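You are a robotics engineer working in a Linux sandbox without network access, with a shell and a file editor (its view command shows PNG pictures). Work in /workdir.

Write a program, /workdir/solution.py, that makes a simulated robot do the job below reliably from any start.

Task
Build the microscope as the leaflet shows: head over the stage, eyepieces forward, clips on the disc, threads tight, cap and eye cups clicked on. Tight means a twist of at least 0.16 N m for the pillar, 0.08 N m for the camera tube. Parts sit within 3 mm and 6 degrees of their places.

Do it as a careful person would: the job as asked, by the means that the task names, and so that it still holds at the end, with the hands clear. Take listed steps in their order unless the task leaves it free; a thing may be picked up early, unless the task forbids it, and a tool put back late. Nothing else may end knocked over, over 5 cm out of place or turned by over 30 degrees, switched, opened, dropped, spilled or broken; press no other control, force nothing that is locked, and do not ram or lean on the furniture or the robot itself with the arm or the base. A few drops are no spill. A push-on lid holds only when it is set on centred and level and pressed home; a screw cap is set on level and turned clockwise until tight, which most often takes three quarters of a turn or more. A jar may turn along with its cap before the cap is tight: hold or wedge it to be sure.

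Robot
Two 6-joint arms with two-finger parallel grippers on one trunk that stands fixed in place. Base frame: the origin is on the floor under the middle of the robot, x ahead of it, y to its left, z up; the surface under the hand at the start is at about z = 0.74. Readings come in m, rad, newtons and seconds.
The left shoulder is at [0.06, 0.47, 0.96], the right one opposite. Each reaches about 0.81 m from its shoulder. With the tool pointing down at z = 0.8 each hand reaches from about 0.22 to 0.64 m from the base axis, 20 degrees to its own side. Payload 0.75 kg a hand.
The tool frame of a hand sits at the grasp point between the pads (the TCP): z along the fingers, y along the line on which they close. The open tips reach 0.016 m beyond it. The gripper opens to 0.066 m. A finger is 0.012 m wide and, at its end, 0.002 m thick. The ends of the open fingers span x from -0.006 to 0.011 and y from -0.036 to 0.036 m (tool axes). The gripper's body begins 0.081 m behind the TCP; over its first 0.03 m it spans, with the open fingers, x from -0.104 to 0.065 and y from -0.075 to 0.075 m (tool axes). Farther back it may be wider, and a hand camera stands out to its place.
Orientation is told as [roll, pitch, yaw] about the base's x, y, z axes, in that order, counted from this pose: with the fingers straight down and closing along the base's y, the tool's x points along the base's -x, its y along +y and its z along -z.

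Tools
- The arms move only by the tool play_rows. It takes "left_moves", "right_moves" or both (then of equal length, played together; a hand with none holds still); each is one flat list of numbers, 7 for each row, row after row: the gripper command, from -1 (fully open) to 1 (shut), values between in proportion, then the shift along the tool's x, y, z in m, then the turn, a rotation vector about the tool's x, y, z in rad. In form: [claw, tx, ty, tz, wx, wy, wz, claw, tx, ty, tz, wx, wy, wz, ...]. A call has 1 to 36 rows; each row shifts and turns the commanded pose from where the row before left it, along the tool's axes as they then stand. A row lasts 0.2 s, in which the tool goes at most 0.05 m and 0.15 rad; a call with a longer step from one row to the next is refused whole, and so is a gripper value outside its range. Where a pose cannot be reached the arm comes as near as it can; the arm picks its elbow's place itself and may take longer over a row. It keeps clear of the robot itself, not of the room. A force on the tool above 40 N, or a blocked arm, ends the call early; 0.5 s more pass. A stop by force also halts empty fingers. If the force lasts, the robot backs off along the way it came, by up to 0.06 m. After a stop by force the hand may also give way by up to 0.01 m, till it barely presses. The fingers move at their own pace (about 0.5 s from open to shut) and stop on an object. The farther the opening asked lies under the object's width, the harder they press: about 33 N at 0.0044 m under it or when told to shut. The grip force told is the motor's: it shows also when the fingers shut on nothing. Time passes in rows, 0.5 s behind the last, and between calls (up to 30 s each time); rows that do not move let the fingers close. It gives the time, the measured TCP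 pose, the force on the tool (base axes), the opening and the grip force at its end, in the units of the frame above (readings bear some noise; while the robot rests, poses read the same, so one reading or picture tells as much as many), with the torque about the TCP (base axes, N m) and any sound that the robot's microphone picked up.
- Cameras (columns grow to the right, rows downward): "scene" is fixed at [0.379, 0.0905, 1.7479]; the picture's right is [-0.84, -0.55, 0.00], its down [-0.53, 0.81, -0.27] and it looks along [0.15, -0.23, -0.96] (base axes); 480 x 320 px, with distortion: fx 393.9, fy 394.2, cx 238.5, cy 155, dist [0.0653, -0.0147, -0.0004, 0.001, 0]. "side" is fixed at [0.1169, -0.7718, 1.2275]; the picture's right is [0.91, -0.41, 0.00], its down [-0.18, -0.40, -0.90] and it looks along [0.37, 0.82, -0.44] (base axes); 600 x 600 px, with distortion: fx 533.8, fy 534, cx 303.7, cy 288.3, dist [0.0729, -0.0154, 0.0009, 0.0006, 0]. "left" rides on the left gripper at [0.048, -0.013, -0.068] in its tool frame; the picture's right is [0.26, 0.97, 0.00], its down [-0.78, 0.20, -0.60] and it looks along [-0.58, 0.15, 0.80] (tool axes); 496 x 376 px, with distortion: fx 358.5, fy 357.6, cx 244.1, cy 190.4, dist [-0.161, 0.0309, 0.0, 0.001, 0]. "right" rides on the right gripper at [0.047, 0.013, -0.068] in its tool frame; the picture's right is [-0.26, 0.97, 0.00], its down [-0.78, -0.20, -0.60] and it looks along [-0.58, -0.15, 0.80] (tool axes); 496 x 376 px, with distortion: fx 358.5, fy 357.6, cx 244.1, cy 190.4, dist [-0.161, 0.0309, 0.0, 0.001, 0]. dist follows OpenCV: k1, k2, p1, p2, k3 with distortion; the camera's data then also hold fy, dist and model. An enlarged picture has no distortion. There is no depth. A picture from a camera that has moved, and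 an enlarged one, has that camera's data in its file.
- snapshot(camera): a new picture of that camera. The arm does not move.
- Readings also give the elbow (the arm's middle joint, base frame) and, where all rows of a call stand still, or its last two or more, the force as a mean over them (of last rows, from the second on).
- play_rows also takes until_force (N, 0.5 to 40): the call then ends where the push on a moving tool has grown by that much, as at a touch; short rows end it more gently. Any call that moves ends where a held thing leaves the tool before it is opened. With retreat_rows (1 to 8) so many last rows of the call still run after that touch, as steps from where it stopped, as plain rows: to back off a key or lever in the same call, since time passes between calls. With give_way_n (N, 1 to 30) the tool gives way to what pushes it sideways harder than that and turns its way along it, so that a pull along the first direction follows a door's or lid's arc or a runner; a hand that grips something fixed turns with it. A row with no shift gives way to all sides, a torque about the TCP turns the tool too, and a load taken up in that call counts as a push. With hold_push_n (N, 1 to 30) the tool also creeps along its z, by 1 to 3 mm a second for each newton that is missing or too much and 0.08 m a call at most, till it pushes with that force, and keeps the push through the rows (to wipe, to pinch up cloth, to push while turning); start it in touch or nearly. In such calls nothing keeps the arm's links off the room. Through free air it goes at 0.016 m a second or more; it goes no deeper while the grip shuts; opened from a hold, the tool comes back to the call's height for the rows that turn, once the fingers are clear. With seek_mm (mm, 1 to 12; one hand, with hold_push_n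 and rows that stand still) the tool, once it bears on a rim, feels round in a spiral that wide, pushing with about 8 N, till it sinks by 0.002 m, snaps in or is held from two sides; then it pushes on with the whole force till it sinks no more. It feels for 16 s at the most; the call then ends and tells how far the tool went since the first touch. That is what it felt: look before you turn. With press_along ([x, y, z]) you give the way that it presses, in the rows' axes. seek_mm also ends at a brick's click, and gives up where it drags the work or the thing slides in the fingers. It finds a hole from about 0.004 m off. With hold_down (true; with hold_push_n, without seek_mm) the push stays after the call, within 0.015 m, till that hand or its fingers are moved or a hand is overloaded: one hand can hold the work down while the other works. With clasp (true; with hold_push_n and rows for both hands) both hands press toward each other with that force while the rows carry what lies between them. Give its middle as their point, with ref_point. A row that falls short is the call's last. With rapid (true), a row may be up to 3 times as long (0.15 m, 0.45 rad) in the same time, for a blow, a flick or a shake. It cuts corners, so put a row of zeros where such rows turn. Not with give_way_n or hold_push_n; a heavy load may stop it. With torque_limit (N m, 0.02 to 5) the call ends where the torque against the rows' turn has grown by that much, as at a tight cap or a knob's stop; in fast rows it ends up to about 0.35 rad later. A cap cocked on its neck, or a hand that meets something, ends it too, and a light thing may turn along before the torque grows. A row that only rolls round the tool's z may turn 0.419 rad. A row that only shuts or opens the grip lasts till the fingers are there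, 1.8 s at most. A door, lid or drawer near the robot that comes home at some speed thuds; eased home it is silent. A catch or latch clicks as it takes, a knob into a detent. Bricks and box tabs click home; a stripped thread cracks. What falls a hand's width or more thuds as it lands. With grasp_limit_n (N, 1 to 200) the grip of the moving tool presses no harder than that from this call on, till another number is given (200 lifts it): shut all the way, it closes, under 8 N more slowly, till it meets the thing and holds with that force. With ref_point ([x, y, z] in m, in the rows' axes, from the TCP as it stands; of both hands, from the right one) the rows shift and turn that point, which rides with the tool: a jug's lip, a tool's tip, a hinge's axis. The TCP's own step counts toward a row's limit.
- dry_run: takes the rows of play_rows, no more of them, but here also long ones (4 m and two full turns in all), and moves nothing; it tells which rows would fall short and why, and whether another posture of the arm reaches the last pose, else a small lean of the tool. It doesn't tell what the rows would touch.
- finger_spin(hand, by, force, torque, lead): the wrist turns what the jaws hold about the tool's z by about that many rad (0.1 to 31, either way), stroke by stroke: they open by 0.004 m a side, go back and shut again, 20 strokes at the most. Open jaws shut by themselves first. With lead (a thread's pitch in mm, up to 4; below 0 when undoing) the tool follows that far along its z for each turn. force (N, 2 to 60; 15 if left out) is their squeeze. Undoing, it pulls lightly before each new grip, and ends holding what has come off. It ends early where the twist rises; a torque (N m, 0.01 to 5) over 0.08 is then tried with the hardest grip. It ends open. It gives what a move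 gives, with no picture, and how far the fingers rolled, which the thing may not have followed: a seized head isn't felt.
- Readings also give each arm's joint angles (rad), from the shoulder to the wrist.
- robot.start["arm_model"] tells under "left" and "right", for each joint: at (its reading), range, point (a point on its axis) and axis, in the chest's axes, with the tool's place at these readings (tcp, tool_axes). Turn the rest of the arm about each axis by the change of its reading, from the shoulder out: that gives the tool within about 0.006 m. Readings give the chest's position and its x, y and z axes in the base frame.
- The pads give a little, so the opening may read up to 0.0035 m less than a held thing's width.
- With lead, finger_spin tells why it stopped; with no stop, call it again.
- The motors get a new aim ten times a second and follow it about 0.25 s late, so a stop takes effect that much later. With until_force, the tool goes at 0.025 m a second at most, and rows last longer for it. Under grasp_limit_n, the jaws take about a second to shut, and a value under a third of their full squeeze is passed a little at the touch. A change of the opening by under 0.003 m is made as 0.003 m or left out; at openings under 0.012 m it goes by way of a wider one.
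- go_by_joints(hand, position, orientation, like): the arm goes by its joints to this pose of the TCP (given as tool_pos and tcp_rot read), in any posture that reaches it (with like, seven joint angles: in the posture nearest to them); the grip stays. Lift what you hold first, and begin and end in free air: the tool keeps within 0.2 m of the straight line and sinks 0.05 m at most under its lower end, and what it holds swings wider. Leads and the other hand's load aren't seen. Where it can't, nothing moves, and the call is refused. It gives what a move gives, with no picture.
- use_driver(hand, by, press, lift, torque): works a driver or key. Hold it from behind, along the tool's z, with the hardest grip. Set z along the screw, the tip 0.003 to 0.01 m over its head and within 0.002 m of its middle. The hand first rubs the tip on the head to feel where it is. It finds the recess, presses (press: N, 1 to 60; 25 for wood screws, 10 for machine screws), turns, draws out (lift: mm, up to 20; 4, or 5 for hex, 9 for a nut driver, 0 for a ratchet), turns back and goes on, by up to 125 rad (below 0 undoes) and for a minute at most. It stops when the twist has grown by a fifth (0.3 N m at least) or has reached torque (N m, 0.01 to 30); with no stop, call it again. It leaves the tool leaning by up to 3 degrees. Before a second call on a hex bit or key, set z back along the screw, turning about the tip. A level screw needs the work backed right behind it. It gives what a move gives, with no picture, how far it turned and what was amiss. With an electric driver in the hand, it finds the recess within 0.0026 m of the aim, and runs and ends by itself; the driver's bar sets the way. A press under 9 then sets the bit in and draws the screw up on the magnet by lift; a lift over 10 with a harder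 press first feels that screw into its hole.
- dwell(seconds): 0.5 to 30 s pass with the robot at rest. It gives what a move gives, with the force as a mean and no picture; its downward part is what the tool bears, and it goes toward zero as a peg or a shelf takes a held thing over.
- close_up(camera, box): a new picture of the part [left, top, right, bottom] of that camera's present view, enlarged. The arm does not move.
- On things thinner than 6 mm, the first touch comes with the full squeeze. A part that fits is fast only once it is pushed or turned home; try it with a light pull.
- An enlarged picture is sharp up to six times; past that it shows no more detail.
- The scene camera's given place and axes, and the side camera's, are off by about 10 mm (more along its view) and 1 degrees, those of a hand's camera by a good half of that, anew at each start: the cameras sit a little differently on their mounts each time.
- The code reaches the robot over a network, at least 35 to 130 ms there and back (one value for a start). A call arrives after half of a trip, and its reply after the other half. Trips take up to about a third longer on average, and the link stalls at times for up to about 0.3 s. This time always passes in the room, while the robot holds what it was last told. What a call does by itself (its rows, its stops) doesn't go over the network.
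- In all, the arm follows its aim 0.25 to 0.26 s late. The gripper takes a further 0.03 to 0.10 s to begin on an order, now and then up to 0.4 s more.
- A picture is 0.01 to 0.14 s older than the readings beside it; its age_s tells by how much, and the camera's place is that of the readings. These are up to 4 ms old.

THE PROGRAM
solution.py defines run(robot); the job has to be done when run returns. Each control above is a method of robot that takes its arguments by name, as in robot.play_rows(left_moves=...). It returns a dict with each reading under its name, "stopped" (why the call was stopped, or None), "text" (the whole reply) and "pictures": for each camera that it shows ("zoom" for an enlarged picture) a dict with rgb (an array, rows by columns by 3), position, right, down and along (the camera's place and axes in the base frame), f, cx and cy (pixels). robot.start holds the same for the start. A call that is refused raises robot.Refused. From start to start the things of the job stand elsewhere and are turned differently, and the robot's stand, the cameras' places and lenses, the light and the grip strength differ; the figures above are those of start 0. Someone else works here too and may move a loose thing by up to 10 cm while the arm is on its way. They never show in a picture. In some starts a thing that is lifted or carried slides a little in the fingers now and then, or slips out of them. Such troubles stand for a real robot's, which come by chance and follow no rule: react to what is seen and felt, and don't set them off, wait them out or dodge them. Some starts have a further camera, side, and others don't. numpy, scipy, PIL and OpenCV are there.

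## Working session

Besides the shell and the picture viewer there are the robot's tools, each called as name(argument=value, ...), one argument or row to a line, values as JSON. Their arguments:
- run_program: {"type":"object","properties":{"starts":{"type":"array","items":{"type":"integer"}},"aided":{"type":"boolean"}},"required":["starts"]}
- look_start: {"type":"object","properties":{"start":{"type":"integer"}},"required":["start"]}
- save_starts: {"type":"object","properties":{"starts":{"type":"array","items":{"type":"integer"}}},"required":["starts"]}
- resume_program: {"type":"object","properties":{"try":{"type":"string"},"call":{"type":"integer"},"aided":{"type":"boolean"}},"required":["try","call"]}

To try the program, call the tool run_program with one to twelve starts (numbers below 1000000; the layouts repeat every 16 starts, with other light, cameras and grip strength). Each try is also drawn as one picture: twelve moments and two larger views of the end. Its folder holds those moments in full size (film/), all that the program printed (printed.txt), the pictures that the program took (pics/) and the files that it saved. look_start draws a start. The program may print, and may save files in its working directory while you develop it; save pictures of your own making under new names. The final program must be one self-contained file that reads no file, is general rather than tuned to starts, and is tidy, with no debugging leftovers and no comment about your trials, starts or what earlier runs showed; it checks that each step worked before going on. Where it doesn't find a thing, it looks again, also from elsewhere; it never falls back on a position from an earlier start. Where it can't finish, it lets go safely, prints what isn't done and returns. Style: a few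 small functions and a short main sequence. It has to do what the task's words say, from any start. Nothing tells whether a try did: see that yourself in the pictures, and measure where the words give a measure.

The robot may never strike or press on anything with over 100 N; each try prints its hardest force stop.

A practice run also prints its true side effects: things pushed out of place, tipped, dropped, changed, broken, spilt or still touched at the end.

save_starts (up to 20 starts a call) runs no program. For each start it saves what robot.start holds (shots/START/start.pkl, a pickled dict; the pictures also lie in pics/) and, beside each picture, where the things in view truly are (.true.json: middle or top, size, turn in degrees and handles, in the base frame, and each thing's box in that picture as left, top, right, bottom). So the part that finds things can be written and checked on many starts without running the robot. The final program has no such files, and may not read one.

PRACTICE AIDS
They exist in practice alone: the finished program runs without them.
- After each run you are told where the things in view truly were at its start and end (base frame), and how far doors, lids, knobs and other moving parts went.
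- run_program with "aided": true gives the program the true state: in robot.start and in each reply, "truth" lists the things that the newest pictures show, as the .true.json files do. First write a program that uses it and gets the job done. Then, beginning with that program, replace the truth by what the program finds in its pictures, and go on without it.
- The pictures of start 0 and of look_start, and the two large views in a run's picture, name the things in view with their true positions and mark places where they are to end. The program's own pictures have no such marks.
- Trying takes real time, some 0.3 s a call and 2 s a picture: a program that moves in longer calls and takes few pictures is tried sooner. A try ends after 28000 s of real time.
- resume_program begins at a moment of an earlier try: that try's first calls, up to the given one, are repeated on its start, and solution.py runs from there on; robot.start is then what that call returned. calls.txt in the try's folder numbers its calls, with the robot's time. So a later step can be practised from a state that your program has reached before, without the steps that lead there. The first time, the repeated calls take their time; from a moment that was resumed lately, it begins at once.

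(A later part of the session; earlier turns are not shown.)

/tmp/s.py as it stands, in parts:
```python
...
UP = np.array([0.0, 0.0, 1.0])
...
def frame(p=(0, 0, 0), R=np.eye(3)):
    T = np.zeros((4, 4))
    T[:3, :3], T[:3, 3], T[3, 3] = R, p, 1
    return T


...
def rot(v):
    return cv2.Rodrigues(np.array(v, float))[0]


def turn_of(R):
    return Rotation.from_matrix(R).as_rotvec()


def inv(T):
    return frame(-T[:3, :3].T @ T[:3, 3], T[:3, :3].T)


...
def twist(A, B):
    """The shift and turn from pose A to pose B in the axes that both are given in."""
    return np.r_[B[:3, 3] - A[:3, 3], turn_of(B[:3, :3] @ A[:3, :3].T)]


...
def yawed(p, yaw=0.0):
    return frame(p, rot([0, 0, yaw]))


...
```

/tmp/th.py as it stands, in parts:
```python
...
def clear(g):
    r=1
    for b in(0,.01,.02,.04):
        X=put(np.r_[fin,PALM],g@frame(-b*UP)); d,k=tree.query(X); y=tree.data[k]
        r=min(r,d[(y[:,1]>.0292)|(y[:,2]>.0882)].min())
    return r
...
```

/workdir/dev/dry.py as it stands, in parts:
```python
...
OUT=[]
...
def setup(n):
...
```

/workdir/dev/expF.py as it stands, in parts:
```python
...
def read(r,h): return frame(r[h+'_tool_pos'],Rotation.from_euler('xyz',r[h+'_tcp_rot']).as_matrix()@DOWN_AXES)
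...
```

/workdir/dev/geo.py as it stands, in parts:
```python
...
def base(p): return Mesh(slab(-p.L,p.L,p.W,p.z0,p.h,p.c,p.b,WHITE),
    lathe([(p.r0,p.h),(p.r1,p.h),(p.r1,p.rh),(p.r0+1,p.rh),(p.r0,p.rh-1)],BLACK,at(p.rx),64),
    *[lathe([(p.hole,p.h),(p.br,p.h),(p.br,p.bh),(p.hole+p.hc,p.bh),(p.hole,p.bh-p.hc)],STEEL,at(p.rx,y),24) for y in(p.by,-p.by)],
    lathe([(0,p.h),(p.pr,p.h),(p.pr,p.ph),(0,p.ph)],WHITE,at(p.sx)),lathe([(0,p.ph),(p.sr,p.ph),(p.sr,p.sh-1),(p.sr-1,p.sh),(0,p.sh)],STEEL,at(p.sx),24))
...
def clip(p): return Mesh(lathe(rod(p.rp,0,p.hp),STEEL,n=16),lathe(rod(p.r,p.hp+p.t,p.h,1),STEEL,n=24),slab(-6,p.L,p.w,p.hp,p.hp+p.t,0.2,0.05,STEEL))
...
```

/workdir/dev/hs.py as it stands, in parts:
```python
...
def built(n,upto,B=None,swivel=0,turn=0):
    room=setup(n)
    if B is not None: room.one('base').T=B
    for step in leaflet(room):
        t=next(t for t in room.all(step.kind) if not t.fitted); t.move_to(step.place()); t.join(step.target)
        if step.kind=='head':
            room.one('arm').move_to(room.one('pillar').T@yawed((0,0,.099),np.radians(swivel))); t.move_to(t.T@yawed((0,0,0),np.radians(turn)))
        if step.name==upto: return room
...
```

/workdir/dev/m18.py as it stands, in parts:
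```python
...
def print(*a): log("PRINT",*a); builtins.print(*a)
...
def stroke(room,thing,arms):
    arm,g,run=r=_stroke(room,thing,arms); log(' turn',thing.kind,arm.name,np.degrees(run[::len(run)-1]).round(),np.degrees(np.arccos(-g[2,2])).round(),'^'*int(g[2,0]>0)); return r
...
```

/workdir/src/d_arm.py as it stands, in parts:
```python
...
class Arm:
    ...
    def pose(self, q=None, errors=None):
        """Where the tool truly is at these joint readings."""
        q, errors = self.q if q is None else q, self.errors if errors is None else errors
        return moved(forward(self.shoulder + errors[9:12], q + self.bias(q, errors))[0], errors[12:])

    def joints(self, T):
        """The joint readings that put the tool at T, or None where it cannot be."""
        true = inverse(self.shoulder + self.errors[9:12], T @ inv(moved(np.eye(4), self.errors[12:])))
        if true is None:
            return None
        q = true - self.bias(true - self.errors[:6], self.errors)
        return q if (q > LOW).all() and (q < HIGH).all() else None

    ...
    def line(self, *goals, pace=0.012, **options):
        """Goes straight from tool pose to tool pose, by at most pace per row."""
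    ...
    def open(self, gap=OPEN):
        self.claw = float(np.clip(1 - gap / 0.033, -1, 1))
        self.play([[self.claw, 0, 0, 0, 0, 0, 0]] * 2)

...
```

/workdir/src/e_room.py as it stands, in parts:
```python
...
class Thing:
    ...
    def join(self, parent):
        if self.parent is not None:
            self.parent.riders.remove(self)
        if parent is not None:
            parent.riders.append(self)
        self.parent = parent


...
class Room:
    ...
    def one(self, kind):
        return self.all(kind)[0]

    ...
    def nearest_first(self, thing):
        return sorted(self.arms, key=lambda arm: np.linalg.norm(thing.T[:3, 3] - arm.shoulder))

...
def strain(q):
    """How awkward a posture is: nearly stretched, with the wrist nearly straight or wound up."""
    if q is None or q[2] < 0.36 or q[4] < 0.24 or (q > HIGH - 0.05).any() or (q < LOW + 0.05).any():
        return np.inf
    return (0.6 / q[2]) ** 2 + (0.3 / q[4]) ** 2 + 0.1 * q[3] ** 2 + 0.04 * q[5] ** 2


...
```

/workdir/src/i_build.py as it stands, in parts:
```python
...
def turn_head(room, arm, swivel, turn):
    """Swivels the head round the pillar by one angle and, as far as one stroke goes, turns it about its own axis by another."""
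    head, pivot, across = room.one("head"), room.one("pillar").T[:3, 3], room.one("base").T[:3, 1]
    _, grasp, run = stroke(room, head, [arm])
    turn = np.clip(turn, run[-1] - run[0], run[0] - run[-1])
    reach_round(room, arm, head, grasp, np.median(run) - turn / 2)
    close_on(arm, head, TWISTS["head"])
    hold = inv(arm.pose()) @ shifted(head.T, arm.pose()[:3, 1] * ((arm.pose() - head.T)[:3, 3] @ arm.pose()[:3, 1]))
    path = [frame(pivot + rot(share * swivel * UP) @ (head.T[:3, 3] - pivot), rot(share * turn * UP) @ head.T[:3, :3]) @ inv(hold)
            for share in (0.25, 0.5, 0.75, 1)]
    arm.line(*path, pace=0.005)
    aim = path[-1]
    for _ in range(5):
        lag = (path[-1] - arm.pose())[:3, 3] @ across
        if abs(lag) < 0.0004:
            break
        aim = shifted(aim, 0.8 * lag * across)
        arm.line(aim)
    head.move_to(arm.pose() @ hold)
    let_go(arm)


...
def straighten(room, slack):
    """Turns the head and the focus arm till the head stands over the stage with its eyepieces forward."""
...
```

```bash
cd /workdir && cat src/e_room.py; cat dev/hd.py dev/hs.py dev/cp.py; ls runs | tail -20
```

```text
# ---------------------------------------------------------------- things, free space and ways through it

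TABLE = 0.74
CHANCE = np.random.default_rng(0)
ROUND = set(SHAPES) - {"base", "rest", "head", "arm", "clip"}
HOLDERS = {"rest": [("eyepiece", (0, y, 0.004), 0) for y in (-0.019, -0.079)] + [("clip", (0, y, 0.008), np.pi) for y in (0.04, 0.086)],
           "foot": [("pillar", (0, 0, 0.008), 0)], "cradle": [("camera", (0, 0, 0.002), 0)]}


class Thing:
    """A part or holder and its pose; it rides on the holder that it stands in or on the part that it has been fitted to."""

    def __init__(self, kind, T):
        self.kind, self.T, self.mesh, self.parent, self.riders = kind, T, SHAPES[kind], None, []
        self.match, self.lost, self.tries = 0.0, False, 0

    @property
    def upright(self):
        return self.T[2, 2] > 0.995

    @property
    def fitted(self):
        return self.parent is not None and self.parent.kind not in HOLDERS

    def move_to(self, T):
        for rider in self.riders:
            rider.move_to(T @ inv(self.T) @ rider.T)
        self.T = T

    def join(self, parent):
        if self.parent is not None:
            self.parent.riders.remove(self)
        if parent is not None:
            parent.riders.append(self)
        self.parent = parent


def heavy(thing):
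    return thing is not None and MASS.get(thing.kind, 0) > 0.2


def solid_points(spacing, *sections):
    """Points on a solid that is given by sections (x0, x1, y0, y1, z at x0, z at x1)."""
    return Mesh(loft([[(x1, y0, z1), (x1, y1, z1), (x0, y1, z0), (x0, y0, z0)] for x0, x1, y0, y1, z0, z1 in sections], BLACK)).cloud(spacing)


FINGER = np.r_[solid_points(0.005, (-23, 15, 5, 23, -34, -34), (-5, 5, 0, 2, 16, 16)),
               solid_points(0.012, (-30, 23, 6, 28, -78, -78), (-30, 23, 6, 28, -52, -52), (-23, 15, 5, 23, -34, -34))]
FINGER = FINGER[np.argsort(-FINGER[:, 2])]
TIPS = 2 * int((FINGER[:, 2] > -0.004).sum())
PALM = np.r_[solid_points(0.014, (-36, 29, -75, 75, -118, -118), (-30, 23, -75, 75, -78, -78)),
             solid_points(0.012, (38, 61, -24, 24, -90, -80), (38, 52, -24, 24, -76, -66)),
             solid_points(0.014, (-115, -76, -26, 26, -129, -145), (-101, -40, -26, 26, -94, -118))]


def hand_points(arm, q, gap):
    """Points on the hand and forearm, each with a radius; the fingertips come first."""
    T, (_, _, at_joint) = arm.pose(q), forward(arm.shoulder, q + arm.errors[:6])
    finger = FINGER + [0, gap / 2, 0]
    near = put(np.r_[np.stack([finger, finger * [1, -1, 1]], 1).reshape(-1, 3), PALM], T)
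    links = np.r_[np.linspace(put(-0.125 * UP, T), at_joint[4], 4), np.linspace(at_joint[4], at_joint[2], 9)]
    return np.r_[near, links], np.repeat([0, 0.01, 0.045], [2 * len(FINGER), len(PALM), len(links)])


def step_aside(arm, q):
    """A posture near this one: swung about the wrist, drawn back and raised, or changed at random."""
    overloaded, near = arm.overload(q, arm.held) > SPARE, None
    if CHANCE.random() < 0.25 + 0.6 * overloaded:
        raised = q - np.eye(6)[2] * overloaded * CHANCE.random() * max(0, q[2] - 0.22)
        R = rot([*CHANCE.uniform(-0.15, 0.15, 2), 0]) @ rot(CHANCE.uniform(-1.3, 1.3) * UP) @ forward(arm.shoulder, q)[0][:3, :3]
        near = inverse(arm.shoulder, frame(forward(arm.shoulder, raised)[2][4] + HAND * R[:, 2], R), q)
    elif CHANCE.random() < 0.5:
        back, rise = CHANCE.uniform(0, 0.12, 2) * CHANCE.integers(2, size=2) + 0.01
        near = arm.joints(shifted(arm.pose(q) @ frame(-back * UP), rise * UP))
    if near is not None and (near > LOW + [0, 0, 0.08, 0, 0.12, 0]).all() and (near < HIGH).all() and abs(near - q).max() < 1.6:
        return near
    step = CHANCE.uniform(0.05, 0.5) * CHANCE.normal([0, -0.6, 0, 0, 0, 0], [0.5, 0.5, 0.8, 0.7, 0.7, 0.7])
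    return np.clip(q + step * [1, not overloaded, 1, 1, 1, 1], LOW + [0, 0, 0.25, 0, 0.15, 0], HIGH)


def route(arm, goal, passable):
    """The shortest chain of passable legs that is found as two trees of postures grow from the ends, or None."""
    outward, inward, tried = [[arm.q]], [[goal]], set()
    length = lambda chain: np.linalg.norm(np.diff(chain, axis=0) * [2, 2, 1.3, 0.6, 0.6, 0.3], axis=1).sum()
    for growth in (0, 12, 12, 16, 24, 32, 48, 64):
        for _ in range(growth):
            ahead, behind = (tree[int(len(tree) * CHANCE.random() ** 2)] for tree in (outward, inward))
            a, b = step_aside(arm, ahead[-1]), step_aside(arm, behind[0])
            outward += [ahead + [a]] * passable(ahead[-1], a)
            inward += [[b] + behind] * passable(b, behind[0])
        pairs = set(itertools.product(range(len(outward)), range(len(inward)))) - tried
        for i, j in sorted(pairs, key=lambda pair: length(outward[pair[0]] + inward[pair[1]]))[:100]:
            tried.add((i, j))
            if passable(outward[i][-1], inward[j][0]):
                return outward[i][1:] + inward[j]


class Room:
    """The things on the table and the two arms."""

    def __init__(self, robot):
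        self.robot, self.things = robot, []
        self.right_edge, self.left_edge, self.scene_error, self.settled = -0.26, 0.18, 0.0, None
        self.arms = [Arm(robot, name) for name in ("right", "left")]

    def all(self, kind):
        return [thing for thing in self.things if thing.kind == kind]

    def one(self, kind):
        return self.all(kind)[0]

    def but(self, *things):
        return [thing for thing in self.things if thing not in things]

    def other(self, arm):
        return self.arms[arm is self.arms[0]]

    def nearest_first(self, thing):
        return sorted(self.arms, key=lambda arm: np.linalg.norm(thing.T[:3, 3] - arm.shoulder))

    def space(self, points, radii, things, spared=()):
        """The least distance of these balls from the furniture and the things; fingertips may come near the spared ones."""
        x, y, z = (points - [np.mean([arm.errors[9] for arm in self.arms]), 0, 0]).T
        furniture = np.minimum.reduce([z - TABLE + 0.006 * (np.arange(len(z)) < TIPS) * bool(spared),
                                       np.maximum(x - 0.19, z - 0.84),
                                       np.maximum((0.765 - x) * 0.88 + (z - TABLE) * 0.47, z - 1.03),
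                                       np.maximum.reduce([self.left_edge - y, 0.42 - x, z - TABLE - 0.025])])
        least = min(0.06, (furniture - radii).min())
        centres = np.reshape([put(thing.mesh.middle, thing.T) for thing in things], (-1, 3))
        for thing, distance in zip(things, (cdist(centres, points) - radii).min(1)):
            if distance - thing.mesh.radius > least:
                continue
            first, room_for = (TIPS, np.maximum(radii[TIPS:] - 0.007, 0)) if thing in spared else (0, radii)
            local, tree = put(points[first:], inv(thing.T)), thing.mesh.tree
            near = np.linalg.norm(np.maximum(0, np.maximum(tree.mins - local, local - tree.maxes)), axis=1) - room_for < least
            if near.any():
                least = min(least, (tree.query(local[near])[0] - room_for[near]).min())
        return least

    def clearance(self, arm, q, gap=None, things=None, spared=(), load=None, alone=True):
        """The free space round the arm at these joint readings, and round the load (points in the tool frame)."""
        points, radii = hand_points(arm, q, arm.gap if gap is None else gap)
        if load is not None:
            points, radii = np.r_[points, put(load, arm.pose(q))], np.r_[radii, np.zeros(len(load))]
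        least = self.space(points, radii, things or self.but(arm.held), spared)
        other = self.other(arm)
        if not alone and np.linalg.norm(other.reading[:3, 3] - points[0]) < 0.5:
            theirs, their_radii = hand_points(other, other.q, other.gap)
            distance, k = cKDTree(theirs).query(points)
            least = min(least, (distance - radii - their_radii[k]).min() - 0.01)
        return least

    def travel(self, arm, goal, margin=0.03):
        """Takes the arm and its load to these joint readings, round whatever stands between."""
        load = None if arm.held is None else put(arm.held.mesh.coarse, arm.hold)
        room_at = lambda q: self.clearance(arm, q, load=load, alone=False)
        lean = lambda q: np.arccos(min(1, (arm.pose(q) @ arm.hold)[2, 2])) if heavy(arm.held) else 0
        ends = [(arm.pose(q)[:3, 3], room_at(q)) for q in (arm.q, goal)]

        def free(q):
            tip, least = arm.pose(q)[:3, 3], margin / ease
            return lean(q) < 0.35 * ease + max(lean(arm.q), lean(goal)) \
                and room_at(q) >= min(least, *(space + 5 * least * np.linalg.norm(tip - end) - 0.002 for end, space in ends))

        def passable(a, b):
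            path = np.linspace(a, b, 2 + int(abs((b - a) * [2, 2, 1.3, 1, 1, 0.6]).max() / 0.05))[1:]
            return bool(b[1] > a[1] - 0.001 or all(arm.overload(q, arm.held) < SPARE + 0.05 * (ease - 1) for q in path)) \
                and all(free(q) for first in (3, 1, 2, 0) for q in path[first::4])

        for ease in (1, 1.5, 2.3, 3.5):
            if stops := route(arm, goal, passable):
                return arm.sweep(*stops)
        raise Trouble(f"no free way for the {arm.name} arm")

    def home(self, arm):
        side = np.sign(arm.shoulder[1])
        return inverse(arm.shoulder, tool([0.24, 0.7 * side, 1.06], 0.8 * side, 0.1))

    def park(self, arm):
        if abs(arm.q - self.home(arm)).max() > 0.1:
            self.travel(arm, self.home(arm))
            arm.jump(self.home(arm))

    def scene(self, view, arm=None, but=None):
        """Everything that may hide something else from this camera, in its frame."""
        world = inv(view.T)
        meshes = [(t.mesh, world @ t.T) for t in self.but(but, arm and arm.held)]
        if arm is not None:
            meshes.append((fingers(arm.gap), inv(arm.mount)))
            if arm.held not in (None, but):
                meshes.append((arm.held.mesh, inv(arm.mount) @ arm.hold))
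        return meshes


def strain(q):
    """How awkward a posture is: nearly stretched, with the wrist nearly straight or wound up."""
    if q is None or q[2] < 0.36 or q[4] < 0.24 or (q > HIGH - 0.05).any() or (q < LOW + 0.05).any():
        return np.inf
    return (0.6 / q[2]) ** 2 + (0.3 / q[4]) ** 2 + 0.1 * q[3] ** 2 + 0.04 * q[5] ** 2


def sights(room, arm, point, near, far, margin):
    """Easy and free postures from which the hand's camera looks at a point."""
    outward = np.arctan2(*(point - arm.shoulder)[1::-1])
    for _ in range(2000):
        camera = tool(point, outward + CHANCE.uniform(-1.2, 1.2), CHANCE.uniform(0.3, 1.05), CHANCE.uniform(-1.3, 1.3) + np.pi / 2)
        q = arm.joints(camera @ frame(-CHANCE.uniform(near, far) * UP) @ inv(arm.mount))
        if strain(q) < 2.5 and room.clearance(arm, q) > margin:
            yield q
# head hand-over planning: python dev/hd.py layout [x y yaw] 
import sys; ARGS=sys.argv[1:]; sys.argv=sys.argv[:1]; __name__='x'
exec(open('/workdir/dev/dry.py').read())
def ready(n):
    room=setup(n)
    for step in leaflet(room):
        if step.kind=='head': step.thing=room.one('head'); step.thing.tries=1; return room,step
        t=next(t for t in room.all(step.kind) if not t.fitted); t.move_to(step.place()); t.join(step.target)
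def goal_of(room,step):
    seat=step.place(); return Station(room,step.thing,[seat@yawed((0,0,0),a) for a in np.radians(range(-48,49,8))],(step.depth+.028)*UP,[step.target])
# head strokes in built states
__name__='x'; exec(open('/workdir/dev/dry.py').read())
def built(n,upto,B=None,swivel=0,turn=0):
    room=setup(n)
    if B is not None: room.one('base').T=B
    for step in leaflet(room):
        t=next(t for t in room.all(step.kind) if not t.fitted); t.move_to(step.place()); t.join(step.target)
        if step.kind=='head':
            room.one('arm').move_to(room.one('pillar').T@yawed((0,0,.099),np.radians(swivel))); t.move_to(t.T@yawed((0,0,0),np.radians(turn)))
        if step.name==upto: return room
def runs(room):
    s=''
    for arm in room.arms:
        try: a,g,run=stroke(room,room.one('head'),[arm]); s+='%s%d/%d%s '%(arm.name[0].upper(),len(run),np.degrees(np.arccos(-g[2,2]))+.5,'^'*int(g[2,0]>0))
        except Trouble: s+=arm.name[0].upper()+'-- '
    return s
if len(sys.argv)>1:
  for n in map(int,sys.argv[1:]):
    builtins.print(n,mm(setup(n).one('base').T[:2,3]),' | '.join(runs(built(n,u,None,sw,tu)) for u,sw,tu in (('head',0,0),('camera tube',0,0),('camera tube',-12,0),('camera tube',12,0),('right eyepiece',0,0),('right eye cup',0,0))),flush=True)
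# load a checkpoint offline: exec(open('dev/cp.py').read()); room=cp('runs/..../cp_x.pkl')
exec(open('/workdir/dev/cover.py').read().split("def setup")[0])
import builtins
print=builtins.print
def log(*a): builtins.print(*a)
def cp(f):
    r=Fake(0); r.Refused=KeyError
    return restore(r,base64.b64encode(zlib.compress(open(f,'rb').read())))
def views(r):
    out={}
    for d in records(glob.glob('/workdir/runs/%s*'%r)[0]+'/views.pkl'):
        T=d['T']; v=View(dict(position=T[:3,3],right=T[:3,0],down=T[:3,1],along=T[:3,2],f=d['f'],cx=d['c'][0],cy=d['c'][1],rgb=cv2.imdecode(d['rgb'],1))); v.saved=d['fits']; v.call=d['call']; out[d['id']]=v
    return out
def others_of(f): return [(fingers(2*abs(v[:,1]).min()) if k=='fingers' else SHAPES[k],T) for k,T,v in f[2]]
def records(f):
    f=open(f,'rb')
    while True:
        try: d=pickle.load(f)
        except EOFError: return
        yield from d if isinstance(d,list) else [d]
def load_view(f):
    d=pickle.load(open(f[:-4]+'.pkl','rb')); T=d['T']
    return View(dict(position=T[:3,3],right=T[:3,0],down=T[:3,1],along=T[:3,2],f=d['f'],cx=d['c'][0],cy=d['c'][1],rgb=cv2.imread(f)[:,:,::-1].copy())),d
059_start69
059_start70
059_start71
059_start72
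059_start73
059_start74
059_start75
060_start66
060_start67
060_start75
061_start76
061_start77
061_start78
061_start79
061_start80
061_start81
062_start77
062_start82
062_start83
062_start84
```

```bash
cd /workdir && cat dev/dry.py | head -80; cat runs/062_start82/printed.txt | tail -20
```

```text
# kinematic dry run of the whole job with perfect sensing: python dev/dry.py layouts...
exec(open('/workdir/dev/cover.py').read().split("def setup")[0])
import builtins
OUT=[]
def log(*a): pass
def print(*a): OUT.append('!!'+' '.join(map(str,a)))
def setup(n):
    room=Room(Fake(n)); tr={}; room.robot.Refused=KeyError
    for f in glob.glob('/workdir/shots/%d/pics/*.true.json'%n):
        j=json.load(open(f)); j=j if isinstance(j,list) else j.get('things',j.get('truth'))
        for t in j:
            if t['name'] in NAME: tr[(t['name'],tuple(t['centre']))]=t
    room.things=true_things(tr.values())
    if not room.all('rest'):
        e=sorted(room.all('eyepiece')+room.all('clip'),key=lambda t:t.T[1,3]); d=(e[-1].T-e[0].T)[:3,3]; room.things.append(Thing('rest',yawed((*e[0].T[:2,3],.74),np.arctan2(-d[0],d[1]))@frame((0,.079,0))))
    room.things=[t for t in room.things if t.kind not in('eyepiece','clip')]
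    for k,p,h in HOLDERS['rest']: room.things.append(Thing(k,room.one('rest').T@yawed(p,h))); room.things[-1].join(room.one('rest'))
    room.one('pillar').join(room.one('foot')); room.one('camera').join(room.one('cradle'))
    room.left_edge=max(.18,room.one('head').T[1,3]+.055); room.right_edge=min(t.T[1,3] for t in room.things)
    for a in room.arms: a.q=room.home(a); a.reading=a.aim=a.pose(); a.reply=dict(clock=n,stopped=None)
    return room
def setq(s,q):
    if q is None: raise Trouble('dry: out of reach')
    s.q=q; s.reading=s.aim=s.pose(); s.reply['clock']+=1
def follow(s,path,**k):
    if s.held is not None and MASS.get(s.held.kind,0)>.2:
        lean=max(np.degrees(np.arccos(min(1,(s.pose(q)@s.hold)[2,2]))) for q in path); ov=max([s.overload(b,s.held) for a,b in zip([s.q]+path,path) if b[1]<a[1]-1e-4]+[-9])
        if lean>12: OUT.append('lean%d'%lean)
        if ov>.45: OUT.append('raise%.2f'%ov)
    setq(s,path[-1]); return True
Arm.follow=follow
def feed(s,goal,point=None,short=0,pace=0): setq(s,s.joints(shifted(goal,-short*s.course[0]))); return short*s.course[0]
def drive(s,d,depth,force,goal=None,shakes=0):
    if force>=25: s.sounds+=1; return 0
    depth=min(depth,.002) if force==2 else depth-.001
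    setq(s,s.joints(shifted(s.pose(),d*depth))); return depth
Arm.feed,Arm.drive,Arm.jump=feed,drive,lambda s,q:setq(s,q)
def _open(s,gap=OPEN): s.gap=gap
Arm.open=_open
Arm.shut=lambda s,force:None
def close_on(arm,thing,grip):
    arm.gap=grip.width; DEV.k=getattr(DEV,'k',0)+1 if grip.force==200 else 0; arm.torque=np.array([0,0,1.*(DEV.k>15)]); arm.force=np.zeros(3)
def look(s): v=copy.copy(s.last_view); v.T=s.pose()@s.mount; return v
Arm.look=look
def locate(*a,**k): return 1
def check_hold(*a,**k): return 1
def offset(room,arm,step):
    if step.kind!='head': step.thing.T=step.place()
    return np.zeros(6)
_th=turn_head
def turn_head(room,arm,a,b): OUT.append('turn(%d,%d)'%(np.degrees(a),np.degrees(b))); _th(room,arm,a,b)
def review(room): return None
def find_all(room,t): pass
def plan(room,thing,goal):
    way,st=_plan(room,thing,goal); a=way.arm; qs=a.joints(thing.T@way.grasp),a.joints(st.rate(way)[1]@way.grasp)
    OUT.append(way_text(way).split()[0]+('f' if abs(qs[0][3])>1.8 else '')+('F' if abs(qs[1][3])>1.8 else '')+('(%.1f)'%st.rate(way)[0] if st is goal else '>')
      +('[ov %.1f %.1f]'%tuple(a.overload(q,thing) for q in qs) if max(a.overload(q,thing) for q in qs)>0 else '')+('@%d,%d'%tuple(1000*put(PADS,way.grasp)[[0,2]]+.5) if len(GRIPS[thing.kind].points)>1 else ''))
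    return way,st
_haul=haul
def haul(room,arm,*a):
    T=arm.pose(); _haul(room,arm,*a); OUT.append('DRAG'*len(a)); OUT.append('haul%d/t%d(%.0f)'%(1e3*np.linalg.norm((arm.pose()-T)[:3,3]),np.degrees(np.arccos(-T[2,2])),1e3*room.clearance(arm,arm.q,load=put(arm.held.mesh.coarse,arm.hold)[arm.held.mesh.coarse[:,2]>.02])))
def dry(n,only=None):
    room=setup(n); t0=time.time()
    for step in leaflet(room):
        OUT.append('| '+step.kind[:3]); DEV.k=0
        if only is None or step.kind in only:
            try: persist(room,step.name,carry_out,step); continue
            except Trouble as e: OUT.append('FAILED')
        for a in room.arms: a.held=None; a.gap=OPEN; setq(a,room.home(a))
        t=step.thing or next(t for t in room.all(step.kind) if not t.fitted); t.move_to(step.place()); t.join(step.target)
        if step.kind=='head': room.one('arm').move_to(room.one('pillar').T@frame((0,0,.099)))
        if OUT[-1]!='FAILED': OUT.pop()
    builtins.print(n,' '.join(OUT),'%.0fs'%(time.time()-t0),flush=True); OUT.clear()
if __name__=='__main__':
    only=[a for a in sys.argv[1:] if not a.isdigit()] or None
    for n in sys.argv[1:]:
        if n.isdigit(): dry(int(n),only)
head: a place is out of the left arm's reach
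head: a place is out of the left arm's reach
head: a place is out of the left arm's reach
head: a place is out of the left arm's reach
head: a place is out of the left arm's reach
head: a place is out of the left arm's reach
Not finished: gave up at the head. Only these steps are done: stage disc, left stage clip, right stage clip, pillar, stop collar, focus arm, pillar cap.
```

```bash
cd /workdir && cat > /tmp/t82.py <<'EOF'
import sys; sys.argv=sys.argv[:1]
exec(open('/workdir/dev/hs.py').read())
import time
for sw,tu in ((-20,-26),(-20,-20),(-20,-30),(-20,0),(0,0),(-20,20)):
    room=built(2,'head',None,sw,tu)
    head=room.one('head'); base=room.one('base'); pivot=room.one('pillar').T[:3,3]
    builtins.print(mm(base.T[:2,3]),mm(pivot),mm(head.T[:3,3]),np.degrees(turn_of(head.T[:3,:3])))
    arm=room.nearest_first(head)[0]
    t0=time.time()
    _,grasp,run=stroke(room,head,[arm])
    _, aside, *_, turn = twist(np.eye(4), inv(base.T) @ head.T)
    swivel=np.arcsin(aside/.1); turn=np.clip(-turn,run[-1]-run[0],run[0]-run[-1])
    builtins.print(arm.name,np.degrees(run).round(),np.degrees([swivel,turn]),time.time()-t0, np.degrees(np.arccos(-grasp[2,2])))
    h=np.median(run)-turn/2
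    for share in (0,.25,.5,.75,1):
        q=arm.joints(yawed(pivot + rot(share * swivel * UP) @ (head.T[:3, 3] - pivot),h+share*turn)@grasp)
        builtins.print('   ',share,None if q is None else q.round(2),strain(q))
EOF
python /tmp/t82.py
```

```text
[555.  49.] [626.9  52.8 767. ] [531.3  82.  838. ] [  0.   0. -43.]
left [ 25.  17.   9.   1.  -7. -15. -23. -31.] [20. 46.] 0.9143712520599365 70.0
    0 [-0.79  0.89  1.59  2.58  0.61 -2.78] 1.3591860999108312
    0.25 [-0.89  0.93  1.48  2.12  0.71 -2.49] 1.044290137404605
    0.5 [-0.96  1.01  1.31  1.77  0.85 -2.27] 0.8520565079641094
    0.75 [-1.02  1.12  1.07  1.51  1.04 -2.1 ] 0.7991668508101286
    1 [-1.04  1.28  0.73  1.32  1.26 -1.94] 1.0501113710233543
[555.  49.] [626.9  52.8 767. ] [531.3  82.  838. ] [  0.   0. -37.]
left [ 25.  17.   9.   1.  -7. -15. -23. -31.] [20. 40.] 0.704505205154419 70.0
    0 [-0.82  0.89  1.57  2.46  0.63 -2.71] 1.2712063168680277
    0.25 [-0.9   0.94  1.47  2.07  0.72 -2.47] 1.0136379264839481
    0.5 [-0.96  1.01  1.31  1.77  0.85 -2.27] 0.8520565079641094
    0.75 [-1.01  1.11  1.1   1.53  1.01 -2.12] 0.7977699030935239
    1 [-1.04  1.24  0.82  1.36  1.2  -1.98] 0.9374590195167897
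[555.  49.] [626.9  52.8 767. ] [531.3  82.  838. ] [  0.   0. -47.]
left [ 25.  17.   9.   1.  -7. -15. -23. -31.] [20. 50.] 0.6950476169586182 70.0
    0 [-0.78  0.88  1.6   2.66  0.6  -2.84] 1.4210795721935352
    0.25 [-0.88  0.93  1.49  2.16  0.7  -2.51] 1.0657919571442565
    0.5 [-0.96  1.01  1.31  1.77  0.85 -2.27] 0.8520565079641094
    0.75 [-1.02  1.13  1.05  1.49  1.06 -2.09] 0.8017120541297342
    1 [-1.05  1.31  0.67  1.3   1.3  -1.92] 1.1713209781609415
[555.  49.] [626.9  52.8 767. ] [531.3  82.  838. ] [  0.   0. -17.]
left [ 25.  17.   9.   1.  -7. -15. -23. -31.] [20. 20.] 0.7090935707092285 70.0
    0 [-0.88  0.93  1.49  2.11  0.72 -2.49] 1.0273729177679856
    0.25 [-0.93  0.97  1.41  1.92  0.78 -2.38] 0.9252123094879761
    0.5 [-0.96  1.01  1.31  1.77  0.85 -2.27] 0.8520565079641094
    0.75 [-1.    1.06  1.19  1.63  0.93 -2.18] 0.8112460960168933
    1 [-1.02  1.13  1.05  1.51  1.02 -2.09] 0.8125578827148279
[555.  49.] [626.9  52.8 767. ] [527.   47.5 838. ] [0. 0. 3.]
left [ 22.  14.   6.  -2. -10. -18. -26. -34.] [0. 0.] 0.6886465549468994 70.0
    0 [-0.97  1.03  1.27  1.78  0.82 -2.25] 0.8748409718806324
    0.25 [-0.97  1.03  1.27  1.78  0.82 -2.25] 0.8748409718806324
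    0.5 [-0.97  1.03  1.27  1.78  0.82 -2.25] 0.8748409718806324
    0.75 [-0.97  1.03  1.27  1.78  0.82 -2.25] 0.8748409718806324
    1 [-0.97  1.03  1.27  1.78  0.82 -2.25] 0.8748409718806324
[555.  49.] [626.9  52.8 767. ] [531.3  82.  838. ] [0. 0. 3.]
left [ 25.  17.   9.   1.  -7. -15. -23. -31.] [20. -0.] 0.6846027374267578 70.0
    0 [-0.94  0.98  1.37  1.82  0.84 -2.32] 0.8646940564907358
    0.25 [-0.95  1.    1.34  1.79  0.85 -2.3 ] 0.8574546983541846
    0.5 [-0.96  1.01  1.31  1.77  0.85 -2.27] 0.8520565079641094
    0.75 [-0.98  1.03  1.27  1.74  0.86 -2.24] 0.8488521733243034
    1 [-0.99  1.05  1.23  1.71  0.86 -2.21] 0.8482812468570414
```

```bash
cd /workdir && python - <<'EOF'
p='src/i_build.py'; s=open(p).read()
old='''            for share in (0.25, 0.5, 0.75, 1)]
    arm.line(*path, pace=0.005)
'''
new='''            for share in (0.25, 0.5, 0.75, 1)]
    easy = lambda T: max(strain(arm.joints(T @ frame(-back * UP))) for back in (0, 0.06)) < 8
    path = path[:1] + list(itertools.takewhile(easy, path[1:]))
    arm.line(*path, pace=0.005)
'''
assert s.count(old)==1
s=s.replace(old,new)
old='''"""Swivels the head round the pillar by one angle and, as far as one stroke goes, turns it about its own axis by another."""'''
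new='''"""Swivels the head round the pillar by one angle and turns it about its own axis by another, as far as one stroke goes."""'''
assert s.count(old)==1
s=s.replace(old,new)
open(p,'w').write(s)
EOF
cat > /tmp/t82b.py <<'EOF'
import sys; sys.argv=sys.argv[:1]
exec(open('/workdir/dev/hs.py').read())
rng=np.random.default_rng(1)
bad=0
for n in range(16):
  for k in range(3):
    room=setup(n); side=np.sign(room.nearest_first(room.one('base'))[0].shoulder[1])
    room=built(n,'head',None,-20*side,rng.choice([-28,-20,0,20,28]))
    for a in room.arms:
        a.errors[:6]=rng.normal(0,.03,6); a.errors[15:]=rng.normal(0,.03,3); a.reading=a.aim=a.pose()
    def find_head(room,arm): pass
    try: straighten(room,2.5); r='ok'
    except Trouble as e: r=str(e); bad+=1
    builtins.print(n,k,r,' '.join(OUT),flush=True); OUT.clear()
builtins.print('bad',bad)
EOF
timeout 550 python /tmp/t82b.py
```

```text
0 0 ok turn(-19,-20)
0 1 ok turn(-19,-20)
0 2 ok turn(-19,-48) turn(-4,-11)
1 0 ok turn(-20,-20)
1 1 ok turn(-20,-48)
1 2 ok turn(-20,8)
2 0 ok turn(19,-8)
2 1 ok turn(19,39) turn(4,10)
2 2 ok turn(19,-8)
3 0 ok turn(-20,8)
3 1 ok turn(-20,0)
3 2 ok turn(-20,-39)
4 0 ok turn(-19,-48) turn(-4,-11)
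4 1 ok turn(-19,0)
4 2 ok turn(-19,-39)
5 0 ok turn(-19,8)
5 1 ok turn(-19,-20)
5 2 ok turn(-19,-20)
6 0 ok turn(-19,0)
6 1 ok turn(-19,-47) turn(-5,-12)
6 2 ok turn(-19,-47)
7 0 ok turn(-19,8)
7 1 ok turn(-19,0)
7 2 ok turn(-19,8)
8 0 ok turn(-20,0)
8 1 ok turn(-20,8)
8 2 ok turn(-20,-20)
9 0 ok turn(-20,8)
9 1 ok turn(-20,0)
9 2 ok turn(-20,-20)
10 0 ok turn(-19,8)
10 1 ok turn(-19,8)
10 2 ok turn(-19,-39)
11 0 ok turn(-19,-40)
11 1 ok turn(-19,8)
11 2 ok turn(-19,-20)
12 0 ok turn(-19,8)
12 1 ok turn(-19,-40)
12 2 ok turn(-19,-20)
13 0 ok turn(-20,0)
13 1 ok turn(-20,0)
13 2 ok turn(-20,0)
14 0 ok turn(-19,-20)
14 1 ok turn(-19,0)
14 2 ok turn(-19,0)
15 0 ok turn(-20,8)
15 1 ok turn(-20,8)
15 2 ok turn(-20,0)
bad 0
```

```bash
cd /workdir && cat src/*.py > solution.py && rm -rf src_bak_063 && cp -r src src_bak_063 && python -c "import ast;ast.parse(open('solution.py').read())" && python -m pyflakes solution.py 2>/dev/null
```

```text
(no output)
```

run_program(
  starts=[82,85,86,87],
)

```text
start 82: the program ran to its end; ended at 2263 s after 1645 calls; force stops 0; side effects: none; picture: runs/063_start82/film.png
truly, at the start (base frame, m): microscope base middle [0.555, 0.049, 0.759], turned -87.0 degrees; stage disc middle [0.246, 0.183, 0.744], turned -77.0 degrees; stage clip middle [0.381, 0.217, 0.759], turned 164.0 degrees; stage clip middle [0.368, 0.173, 0.759], turned 164.0 degrees; stop collar middle [0.264, 0.054, 0.747], turned -88.0 degrees; focus arm middle [0.51, -0.115, 0.766], turned -99.0 degrees; microscope head middle [0.603, 0.208, 0.8], turned -77.0 degrees; eyepiece middle [0.367, 0.113, 0.765], turned -106.0 degrees; eyepiece middle [0.351, 0.055, 0.765], turned -106.0 degrees; microscope camera middle [0.659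, -0.112, 0.767], turned -71.0 degrees; pillar middle [0.74, 0.156, 0.837], turned -89.0 degrees; pillar cap middle [0.372, -0.144, 0.748], turned -69.0 degrees; eye cup middle [0.251, -0.154, 0.748], turned -62.0 degrees; eye cup middle [0.313, -0.092, 0.748], turned -84.0 degrees; camera tube middle [0.321, -0.028, 0.762], turned -119.0 degrees; eyepiece rest middle [0.373, 0.132, 0.748], turned -106.0 degrees
truly, at the end (base frame, m): microscope base middle [0.56, 0.058, 0.759], turned -81.0 degrees; stage disc middle [0.532, 0.055, 0.766], turned 113.0 degrees; stage clip middle [0.538, 0.014, 0.774], turned 98.0 degrees; stage clip middle [0.526, 0.094, 0.774], turned -81.0 degrees; stop collar middle [0.631, 0.069, 0.859], turned 27.0 degrees; focus arm middle [0.575, 0.061, 0.891], turned -82.0 degrees; microscope head middle [0.521, 0.053, 0.895], turned -81.0 degrees; eyepiece middle [0.482, 0.077, 0.949], turned -136.0 degrees; eyepiece middle [0.491, 0.018, 0.949], turned 125.0 degrees; microscope camera middle [0.546, 0.057, 0.978], turned -77.0 degrees; pillar middle [0.631, 0.069, 0.856], turned -95.0 degrees; pillar cap middle [0.631, 0.069, 0.946], turned -31.0 degrees; eye cup middle [0.479, 0.016, 0.969], turned -141.0 degrees; eye cup middle [0.47, 0.075, 0.969], turned -88.0 degrees; camera tube middle [0.546, 0.057, 0.949], turned -49.0 degrees; main camera middle [0.508, 0.726, 0.754], turned -90.0 degrees
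The microscope is built.

start 85: the program ran to its end; ended at 2458 s after 1685 calls; force stops 0; side effects: none; picture: runs/063_start85/film.png
truly, at the start (base frame, m): microscope base middle [0.553, -0.079, 0.759], turned -89.0 degrees; stage disc middle [0.267, 0.085, 0.744], turned -102.0 degrees; stage clip middle [0.327, 0.028, 0.759], turned -175.0 degrees; stage clip middle [0.332, -0.017, 0.759], turned -175.0 degrees; stop collar middle [0.236, -0.045, 0.747], turned -109.0 degrees; focus arm middle [0.562, -0.223, 0.766], turned -100.0 degrees; microscope head middle [0.459, 0.081, 0.8], turned -72.0 degrees; eyepiece middle [0.353, -0.074, 0.765], turned -85.0 degrees; eyepiece middle [0.358, -0.134, 0.765], turned -85.0 degrees; microscope camera middle [0.686, -0.232, 0.767], turned -87.0 degrees; pillar middle [0.659, 0.053, 0.837], turned -90.0 degrees; pillar cap middle [0.261, -0.137, 0.748], turned -79.0 degrees; eye cup middle [0.228, -0.203, 0.748], turned -93.0 degrees; eye cup middle [0.293, -0.22, 0.748], turned -70.0 degrees; camera tube middle [0.402, -0.25, 0.762], turned -75.0 degrees; eyepiece rest middle [0.351, -0.054, 0.748], turned -85.0 degrees
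truly, at the end (base frame, m): microscope base middle [0.554, -0.078, 0.759], turned -89.0 degrees; stage disc middle [0.526, -0.079, 0.766], turned 139.0 degrees; stage clip middle [0.527, -0.118, 0.774], turned 90.0 degrees; stage clip middle [0.525, -0.038, 0.774], turned -89.0 degrees; stop collar middle [0.626, -0.076, 0.859], turned 81.0 degrees; focus arm middle [0.57, -0.076, 0.891], turned -90.0 degrees; microscope head middle [0.515, -0.077, 0.895], turned -89.0 degrees; eyepiece middle [0.479, -0.048, 0.948], turned -41.0 degrees; eyepiece middle [0.481, -0.107, 0.949], turned -91.0 degrees; microscope camera middle [0.54, -0.077, 0.978], turned -130.0 degrees; pillar middle [0.626, -0.076, 0.856], turned 152.0 degrees; pillar cap middle [0.626, -0.076, 0.946], turned -152.0 degrees; eye cup middle [0.469, -0.108, 0.968], turned -162.0 degrees; eye cup middle [0.467, -0.048, 0.968], turned 75.0 degrees; camera tube middle [0.541, -0.076, 0.949], turned -133.0 degrees; screw pot middle [0.506, 0.697, 0.752], turned -90.0 degrees
left eye cup: the cup does not go in
The microscope is built.

start 86: the program ran to its end; ended at 2209 s after 1612 calls; force stops 0; side effects: none; picture: runs/063_start86/film.png
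truly, at the start (base frame, m): microscope base middle [0.537, -0.032, 0.759], turned -93.0 degrees; stage disc middle [0.33, 0.13, 0.744], turned -80.0 degrees; stage clip middle [0.328, 0.056, 0.759], turned 177.0 degrees; stage clip middle [0.325, 0.01, 0.759], turned 177.0 degrees; stop collar middle [0.242, -0.044, 0.747], turned -101.0 degrees; focus arm middle [0.548, -0.248, 0.766], turned -90.0 degrees; microscope head middle [0.564, 0.115, 0.8], turned -90.0 degrees; eyepiece middle [0.338, -0.049, 0.765], turned -93.0 degrees; eyepiece middle [0.334, -0.109, 0.765], turned -93.0 degrees; microscope camera middle [0.669, -0.257, 0.767], turned -87.0 degrees; pillar middle [0.699, 0.088, 0.837], turned -93.0 degrees; pillar cap middle [0.231, 0.013, 0.748], turned -80.0 degrees; eye cup middle [0.25, -0.149, 0.748], turned -70.0 degrees; eye cup middle [0.253, -0.212, 0.748], turned -64.0 degrees; camera tube middle [0.408, -0.2, 0.762], turned -124.0 degrees; eyepiece rest middle [0.339, -0.029, 0.748], turned -93.0 degrees
truly, at the end (base frame, m): microscope base middle [0.537, -0.033, 0.759], turned -94.0 degrees; stage disc middle [0.509, -0.031, 0.766], turned -84.0 degrees; stage clip middle [0.506, -0.071, 0.774], turned 86.0 degrees; stage clip middle [0.512, 0.01, 0.774], turned -93.0 degrees; stop collar middle [0.609, -0.037, 0.859], turned 156.0 degrees; focus arm middle [0.553, -0.033, 0.891], turned -94.0 degrees; microscope head middle [0.498, -0.03, 0.895], turned -94.0 degrees; eyepiece middle [0.465, 0.002, 0.949], turned -4.0 degrees; eyepiece middle [0.461, -0.058, 0.949], turned -122.0 degrees; microscope camera middle [0.523, -0.032, 0.978], turned -77.0 degrees; pillar middle [0.609, -0.037, 0.856], turned 144.0 degrees; pillar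 cap middle [0.608, -0.037, 0.946], turned 142.0 degrees; eye cup middle [0.449, -0.057, 0.969], turned -132.0 degrees; eye cup middle [0.453, 0.003, 0.969], turned -141.0 degrees; camera tube middle [0.524, -0.032, 0.949], turned 171.0 degrees; cleaner bottle middle [0.03, 0.845, 0.788], turned 0.0 degrees
The microscope is built.

start 87: the program ran to its end; ended at 2057 s after 1506 calls; force stops 0; side effects: none; picture: runs/063_start87/film.png
truly, at the start (base frame, m): microscope base middle [0.486, -0.08, 0.759], turned -91.0 degrees; stage disc middle [0.271, 0.138, 0.744], turned -119.0 degrees; stage clip middle [0.324, 0.03, 0.759], turned 180.0 degrees; stage clip middle [0.324, -0.016, 0.759], turned 180.0 degrees; stop collar middle [0.237, -0.048, 0.747], turned -93.0 degrees; focus arm middle [0.534, -0.235, 0.766], turned -93.0 degrees; microscope head middle [0.544, 0.064, 0.8], turned -84.0 degrees; eyepiece middle [0.34, -0.074, 0.765], turned -90.0 degrees; eyepiece middle [0.34, -0.134, 0.765], turned -90.0 degrees; microscope camera middle [0.678, -0.151, 0.767], turned -72.0 degrees; pillar middle [0.671, 0.012, 0.837], turned -106.0 degrees; pillar cap middle [0.225, -0.135, 0.748], turned -100.0 degrees; eye cup middle [0.233, -0.196, 0.748], turned -98.0 degrees; eye cup middle [0.33, -0.239, 0.748], turned -68.0 degrees; camera tube middle [0.416, -0.198, 0.762], turned -85.0 degrees; eyepiece rest middle [0.34, -0.054, 0.748], turned -90.0 degrees
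truly, at the end (base frame, m): microscope base middle [0.487, -0.08, 0.759], turned -91.0 degrees; stage disc middle [0.459, -0.08, 0.766], turned -135.0 degrees; stage clip middle [0.458, -0.12, 0.774], turned 90.0 degrees; stage clip middle [0.459, -0.04, 0.774], turned -91.0 degrees; stop collar middle [0.559, -0.081, 0.859], turned 125.0 degrees; focus arm middle [0.502, -0.081, 0.891], turned -90.0 degrees; microscope head middle [0.447, -0.08, 0.895], turned -90.0 degrees; eyepiece middle [0.412, -0.05, 0.949], turned -77.0 degrees; eyepiece middle [0.412, -0.11, 0.949], turned -132.0 degrees; microscope camera middle [0.472, -0.081, 0.978], turned -132.0 degrees; pillar middle [0.558, -0.081, 0.856], turned 120.0 degrees; pillar cap middle [0.558, -0.081, 0.946], turned 125.0 degrees; eye cup middle [0.4, -0.11, 0.969], turned -139.0 degrees; eye cup middle [0.4, -0.05, 0.969], turned 98.0 degrees; camera tube middle [0.473, -0.08, 0.949], turned 139.0 degrees; pot lid middle [0.475, 0.75, 0.744], turned -90.0 degrees
The microscope is built.
```

```bash
cd /workdir && cat src/*.py | cmp - solution.py && echo "solution.py = pure build" && md5sum solution.py && ls -la --time-style=full-iso runs | tail -6 && for r in runs/063_*; do echo "$r: $(cat $r/printed.txt | tr '\n' '|')"; done
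```

```text
solution.py = pure build
3f68eb957e626c4660075bd3fb076188  solution.py
drwxr-xr-x   4 agent agent  4096 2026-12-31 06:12:53.712696988 +0000 062_start83
drwxr-xr-x   4 agent agent  4096 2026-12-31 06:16:34.024706280 +0000 062_start84
drwxr-xr-x   4 agent agent  4096 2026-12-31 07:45:05.868930325 +0000 063_start82
drwxr-xr-x   4 agent agent  4096 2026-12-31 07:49:18.084940963 +0000 063_start85
drwxr-xr-x   4 agent agent  4096 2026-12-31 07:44:07.840927878 +0000 063_start86
drwxr-xr-x   4 agent agent  4096 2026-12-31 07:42:29.264923720 +0000 063_start87
runs/063_start82: The microscope is built.|
runs/063_start85: left eye cup: the cup does not go in|The microscope is built.|
runs/063_start86: The microscope is built.|
runs/063_start87: The microscope is built.|
```

View /workdir/runs/063_start85/film.png

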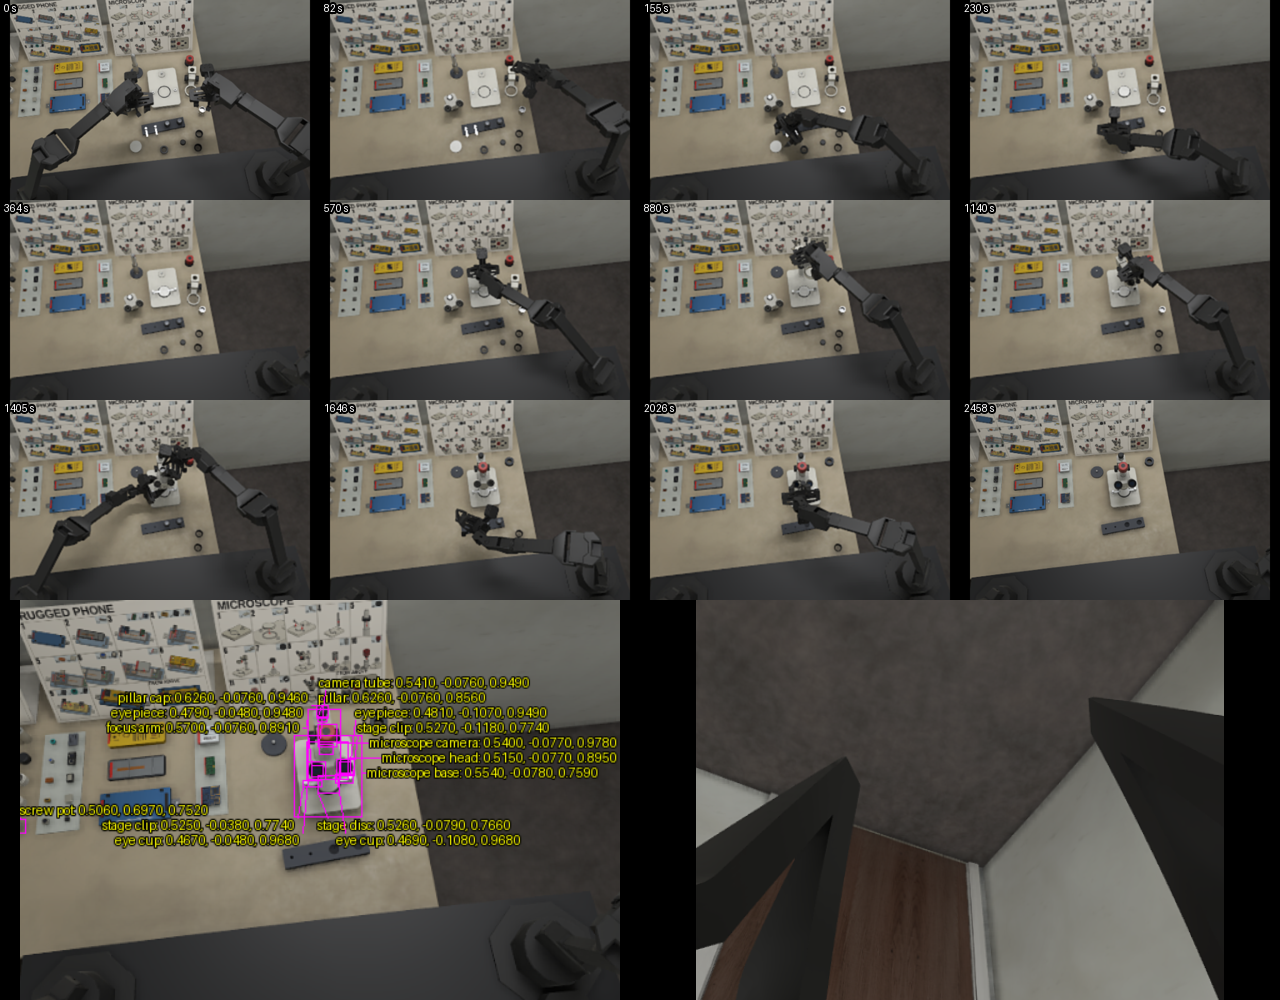

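```bash
cd /workdir && for r in runs/061_* runs/062_* runs/063_*; do echo "$r: $(uniq -c $r/printed.txt | sed 's/^ *//' | tr '\n' '|')"; done; ls runs/061_start80; echo; grep -nE "open\(['\"]|pickle|imwrite|truth|DEV|log\(" solution.py; echo "leftover check done"; for b in src_bak_060 src_bak_061 src_bak_062 src_bak_063; do [ -d $b ] && echo $b $(cat $b/*.py | md5sum); done
```

```text
runs/061_start76: 1 head: the head is not where it was|1 The microscope is built.|
runs/061_start77: 6 head: no hand can bring the head to its place|1 Not finished: gave up at the head. Only these steps are done: stage disc, left stage clip, right stage clip, pillar, stop collar, focus arm, pillar cap.|
runs/061_start78: 1 The microscope is built.|
runs/061_start79: 1 right eye cup: the cup slipped out of the fingers|1 right eye cup: no hand can take the cup as it lies|1 right eye cup: the cup slipped out of the fingers|1 The microscope is built.|
runs/061_start80: 1 focus arm: the arm slipped out of the fingers|1 head: the head slipped out of the fingers|1 The microscope is built.|
runs/061_start81: 1 The microscope is built.|
runs/062_start77: 1 camera tube: the tube slipped out of the fingers|1 The microscope is built.|
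runs/062_start82: 6 head: a place is out of the left arm's reach|1 Not finished: gave up at the head. Only these steps are done: stage disc, left stage clip, right stage clip, pillar, stop collar, focus arm, pillar cap.|
runs/062_start83: 1 The microscope is built.|
runs/062_start84: 1 right eye cup: the cup does not hang right in the hand|1 The microscope is built.|
runs/063_start82: 1 The microscope is built.|
runs/063_start85: 1 left eye cup: the cup does not go in|1 The microscope is built.|
runs/063_start86: 1 The microscope is built.|
runs/063_start87: 1 The microscope is built.|
calls.txt
film
film.png
pics
printed.txt
solution.py

989:    return 0.4 * ((uv != inside).any(1).mean() + abs(np.log(shade / SHADES.get(kind, shade))))
leftover check done
src_bak_061 391889c2faf31c32f2894142767e09f9 -
src_bak_062 b3fb52f00cdae80885f82469c3bcc3bf -
src_bak_063 3f68eb957e626c4660075bd3fb076188 -
```

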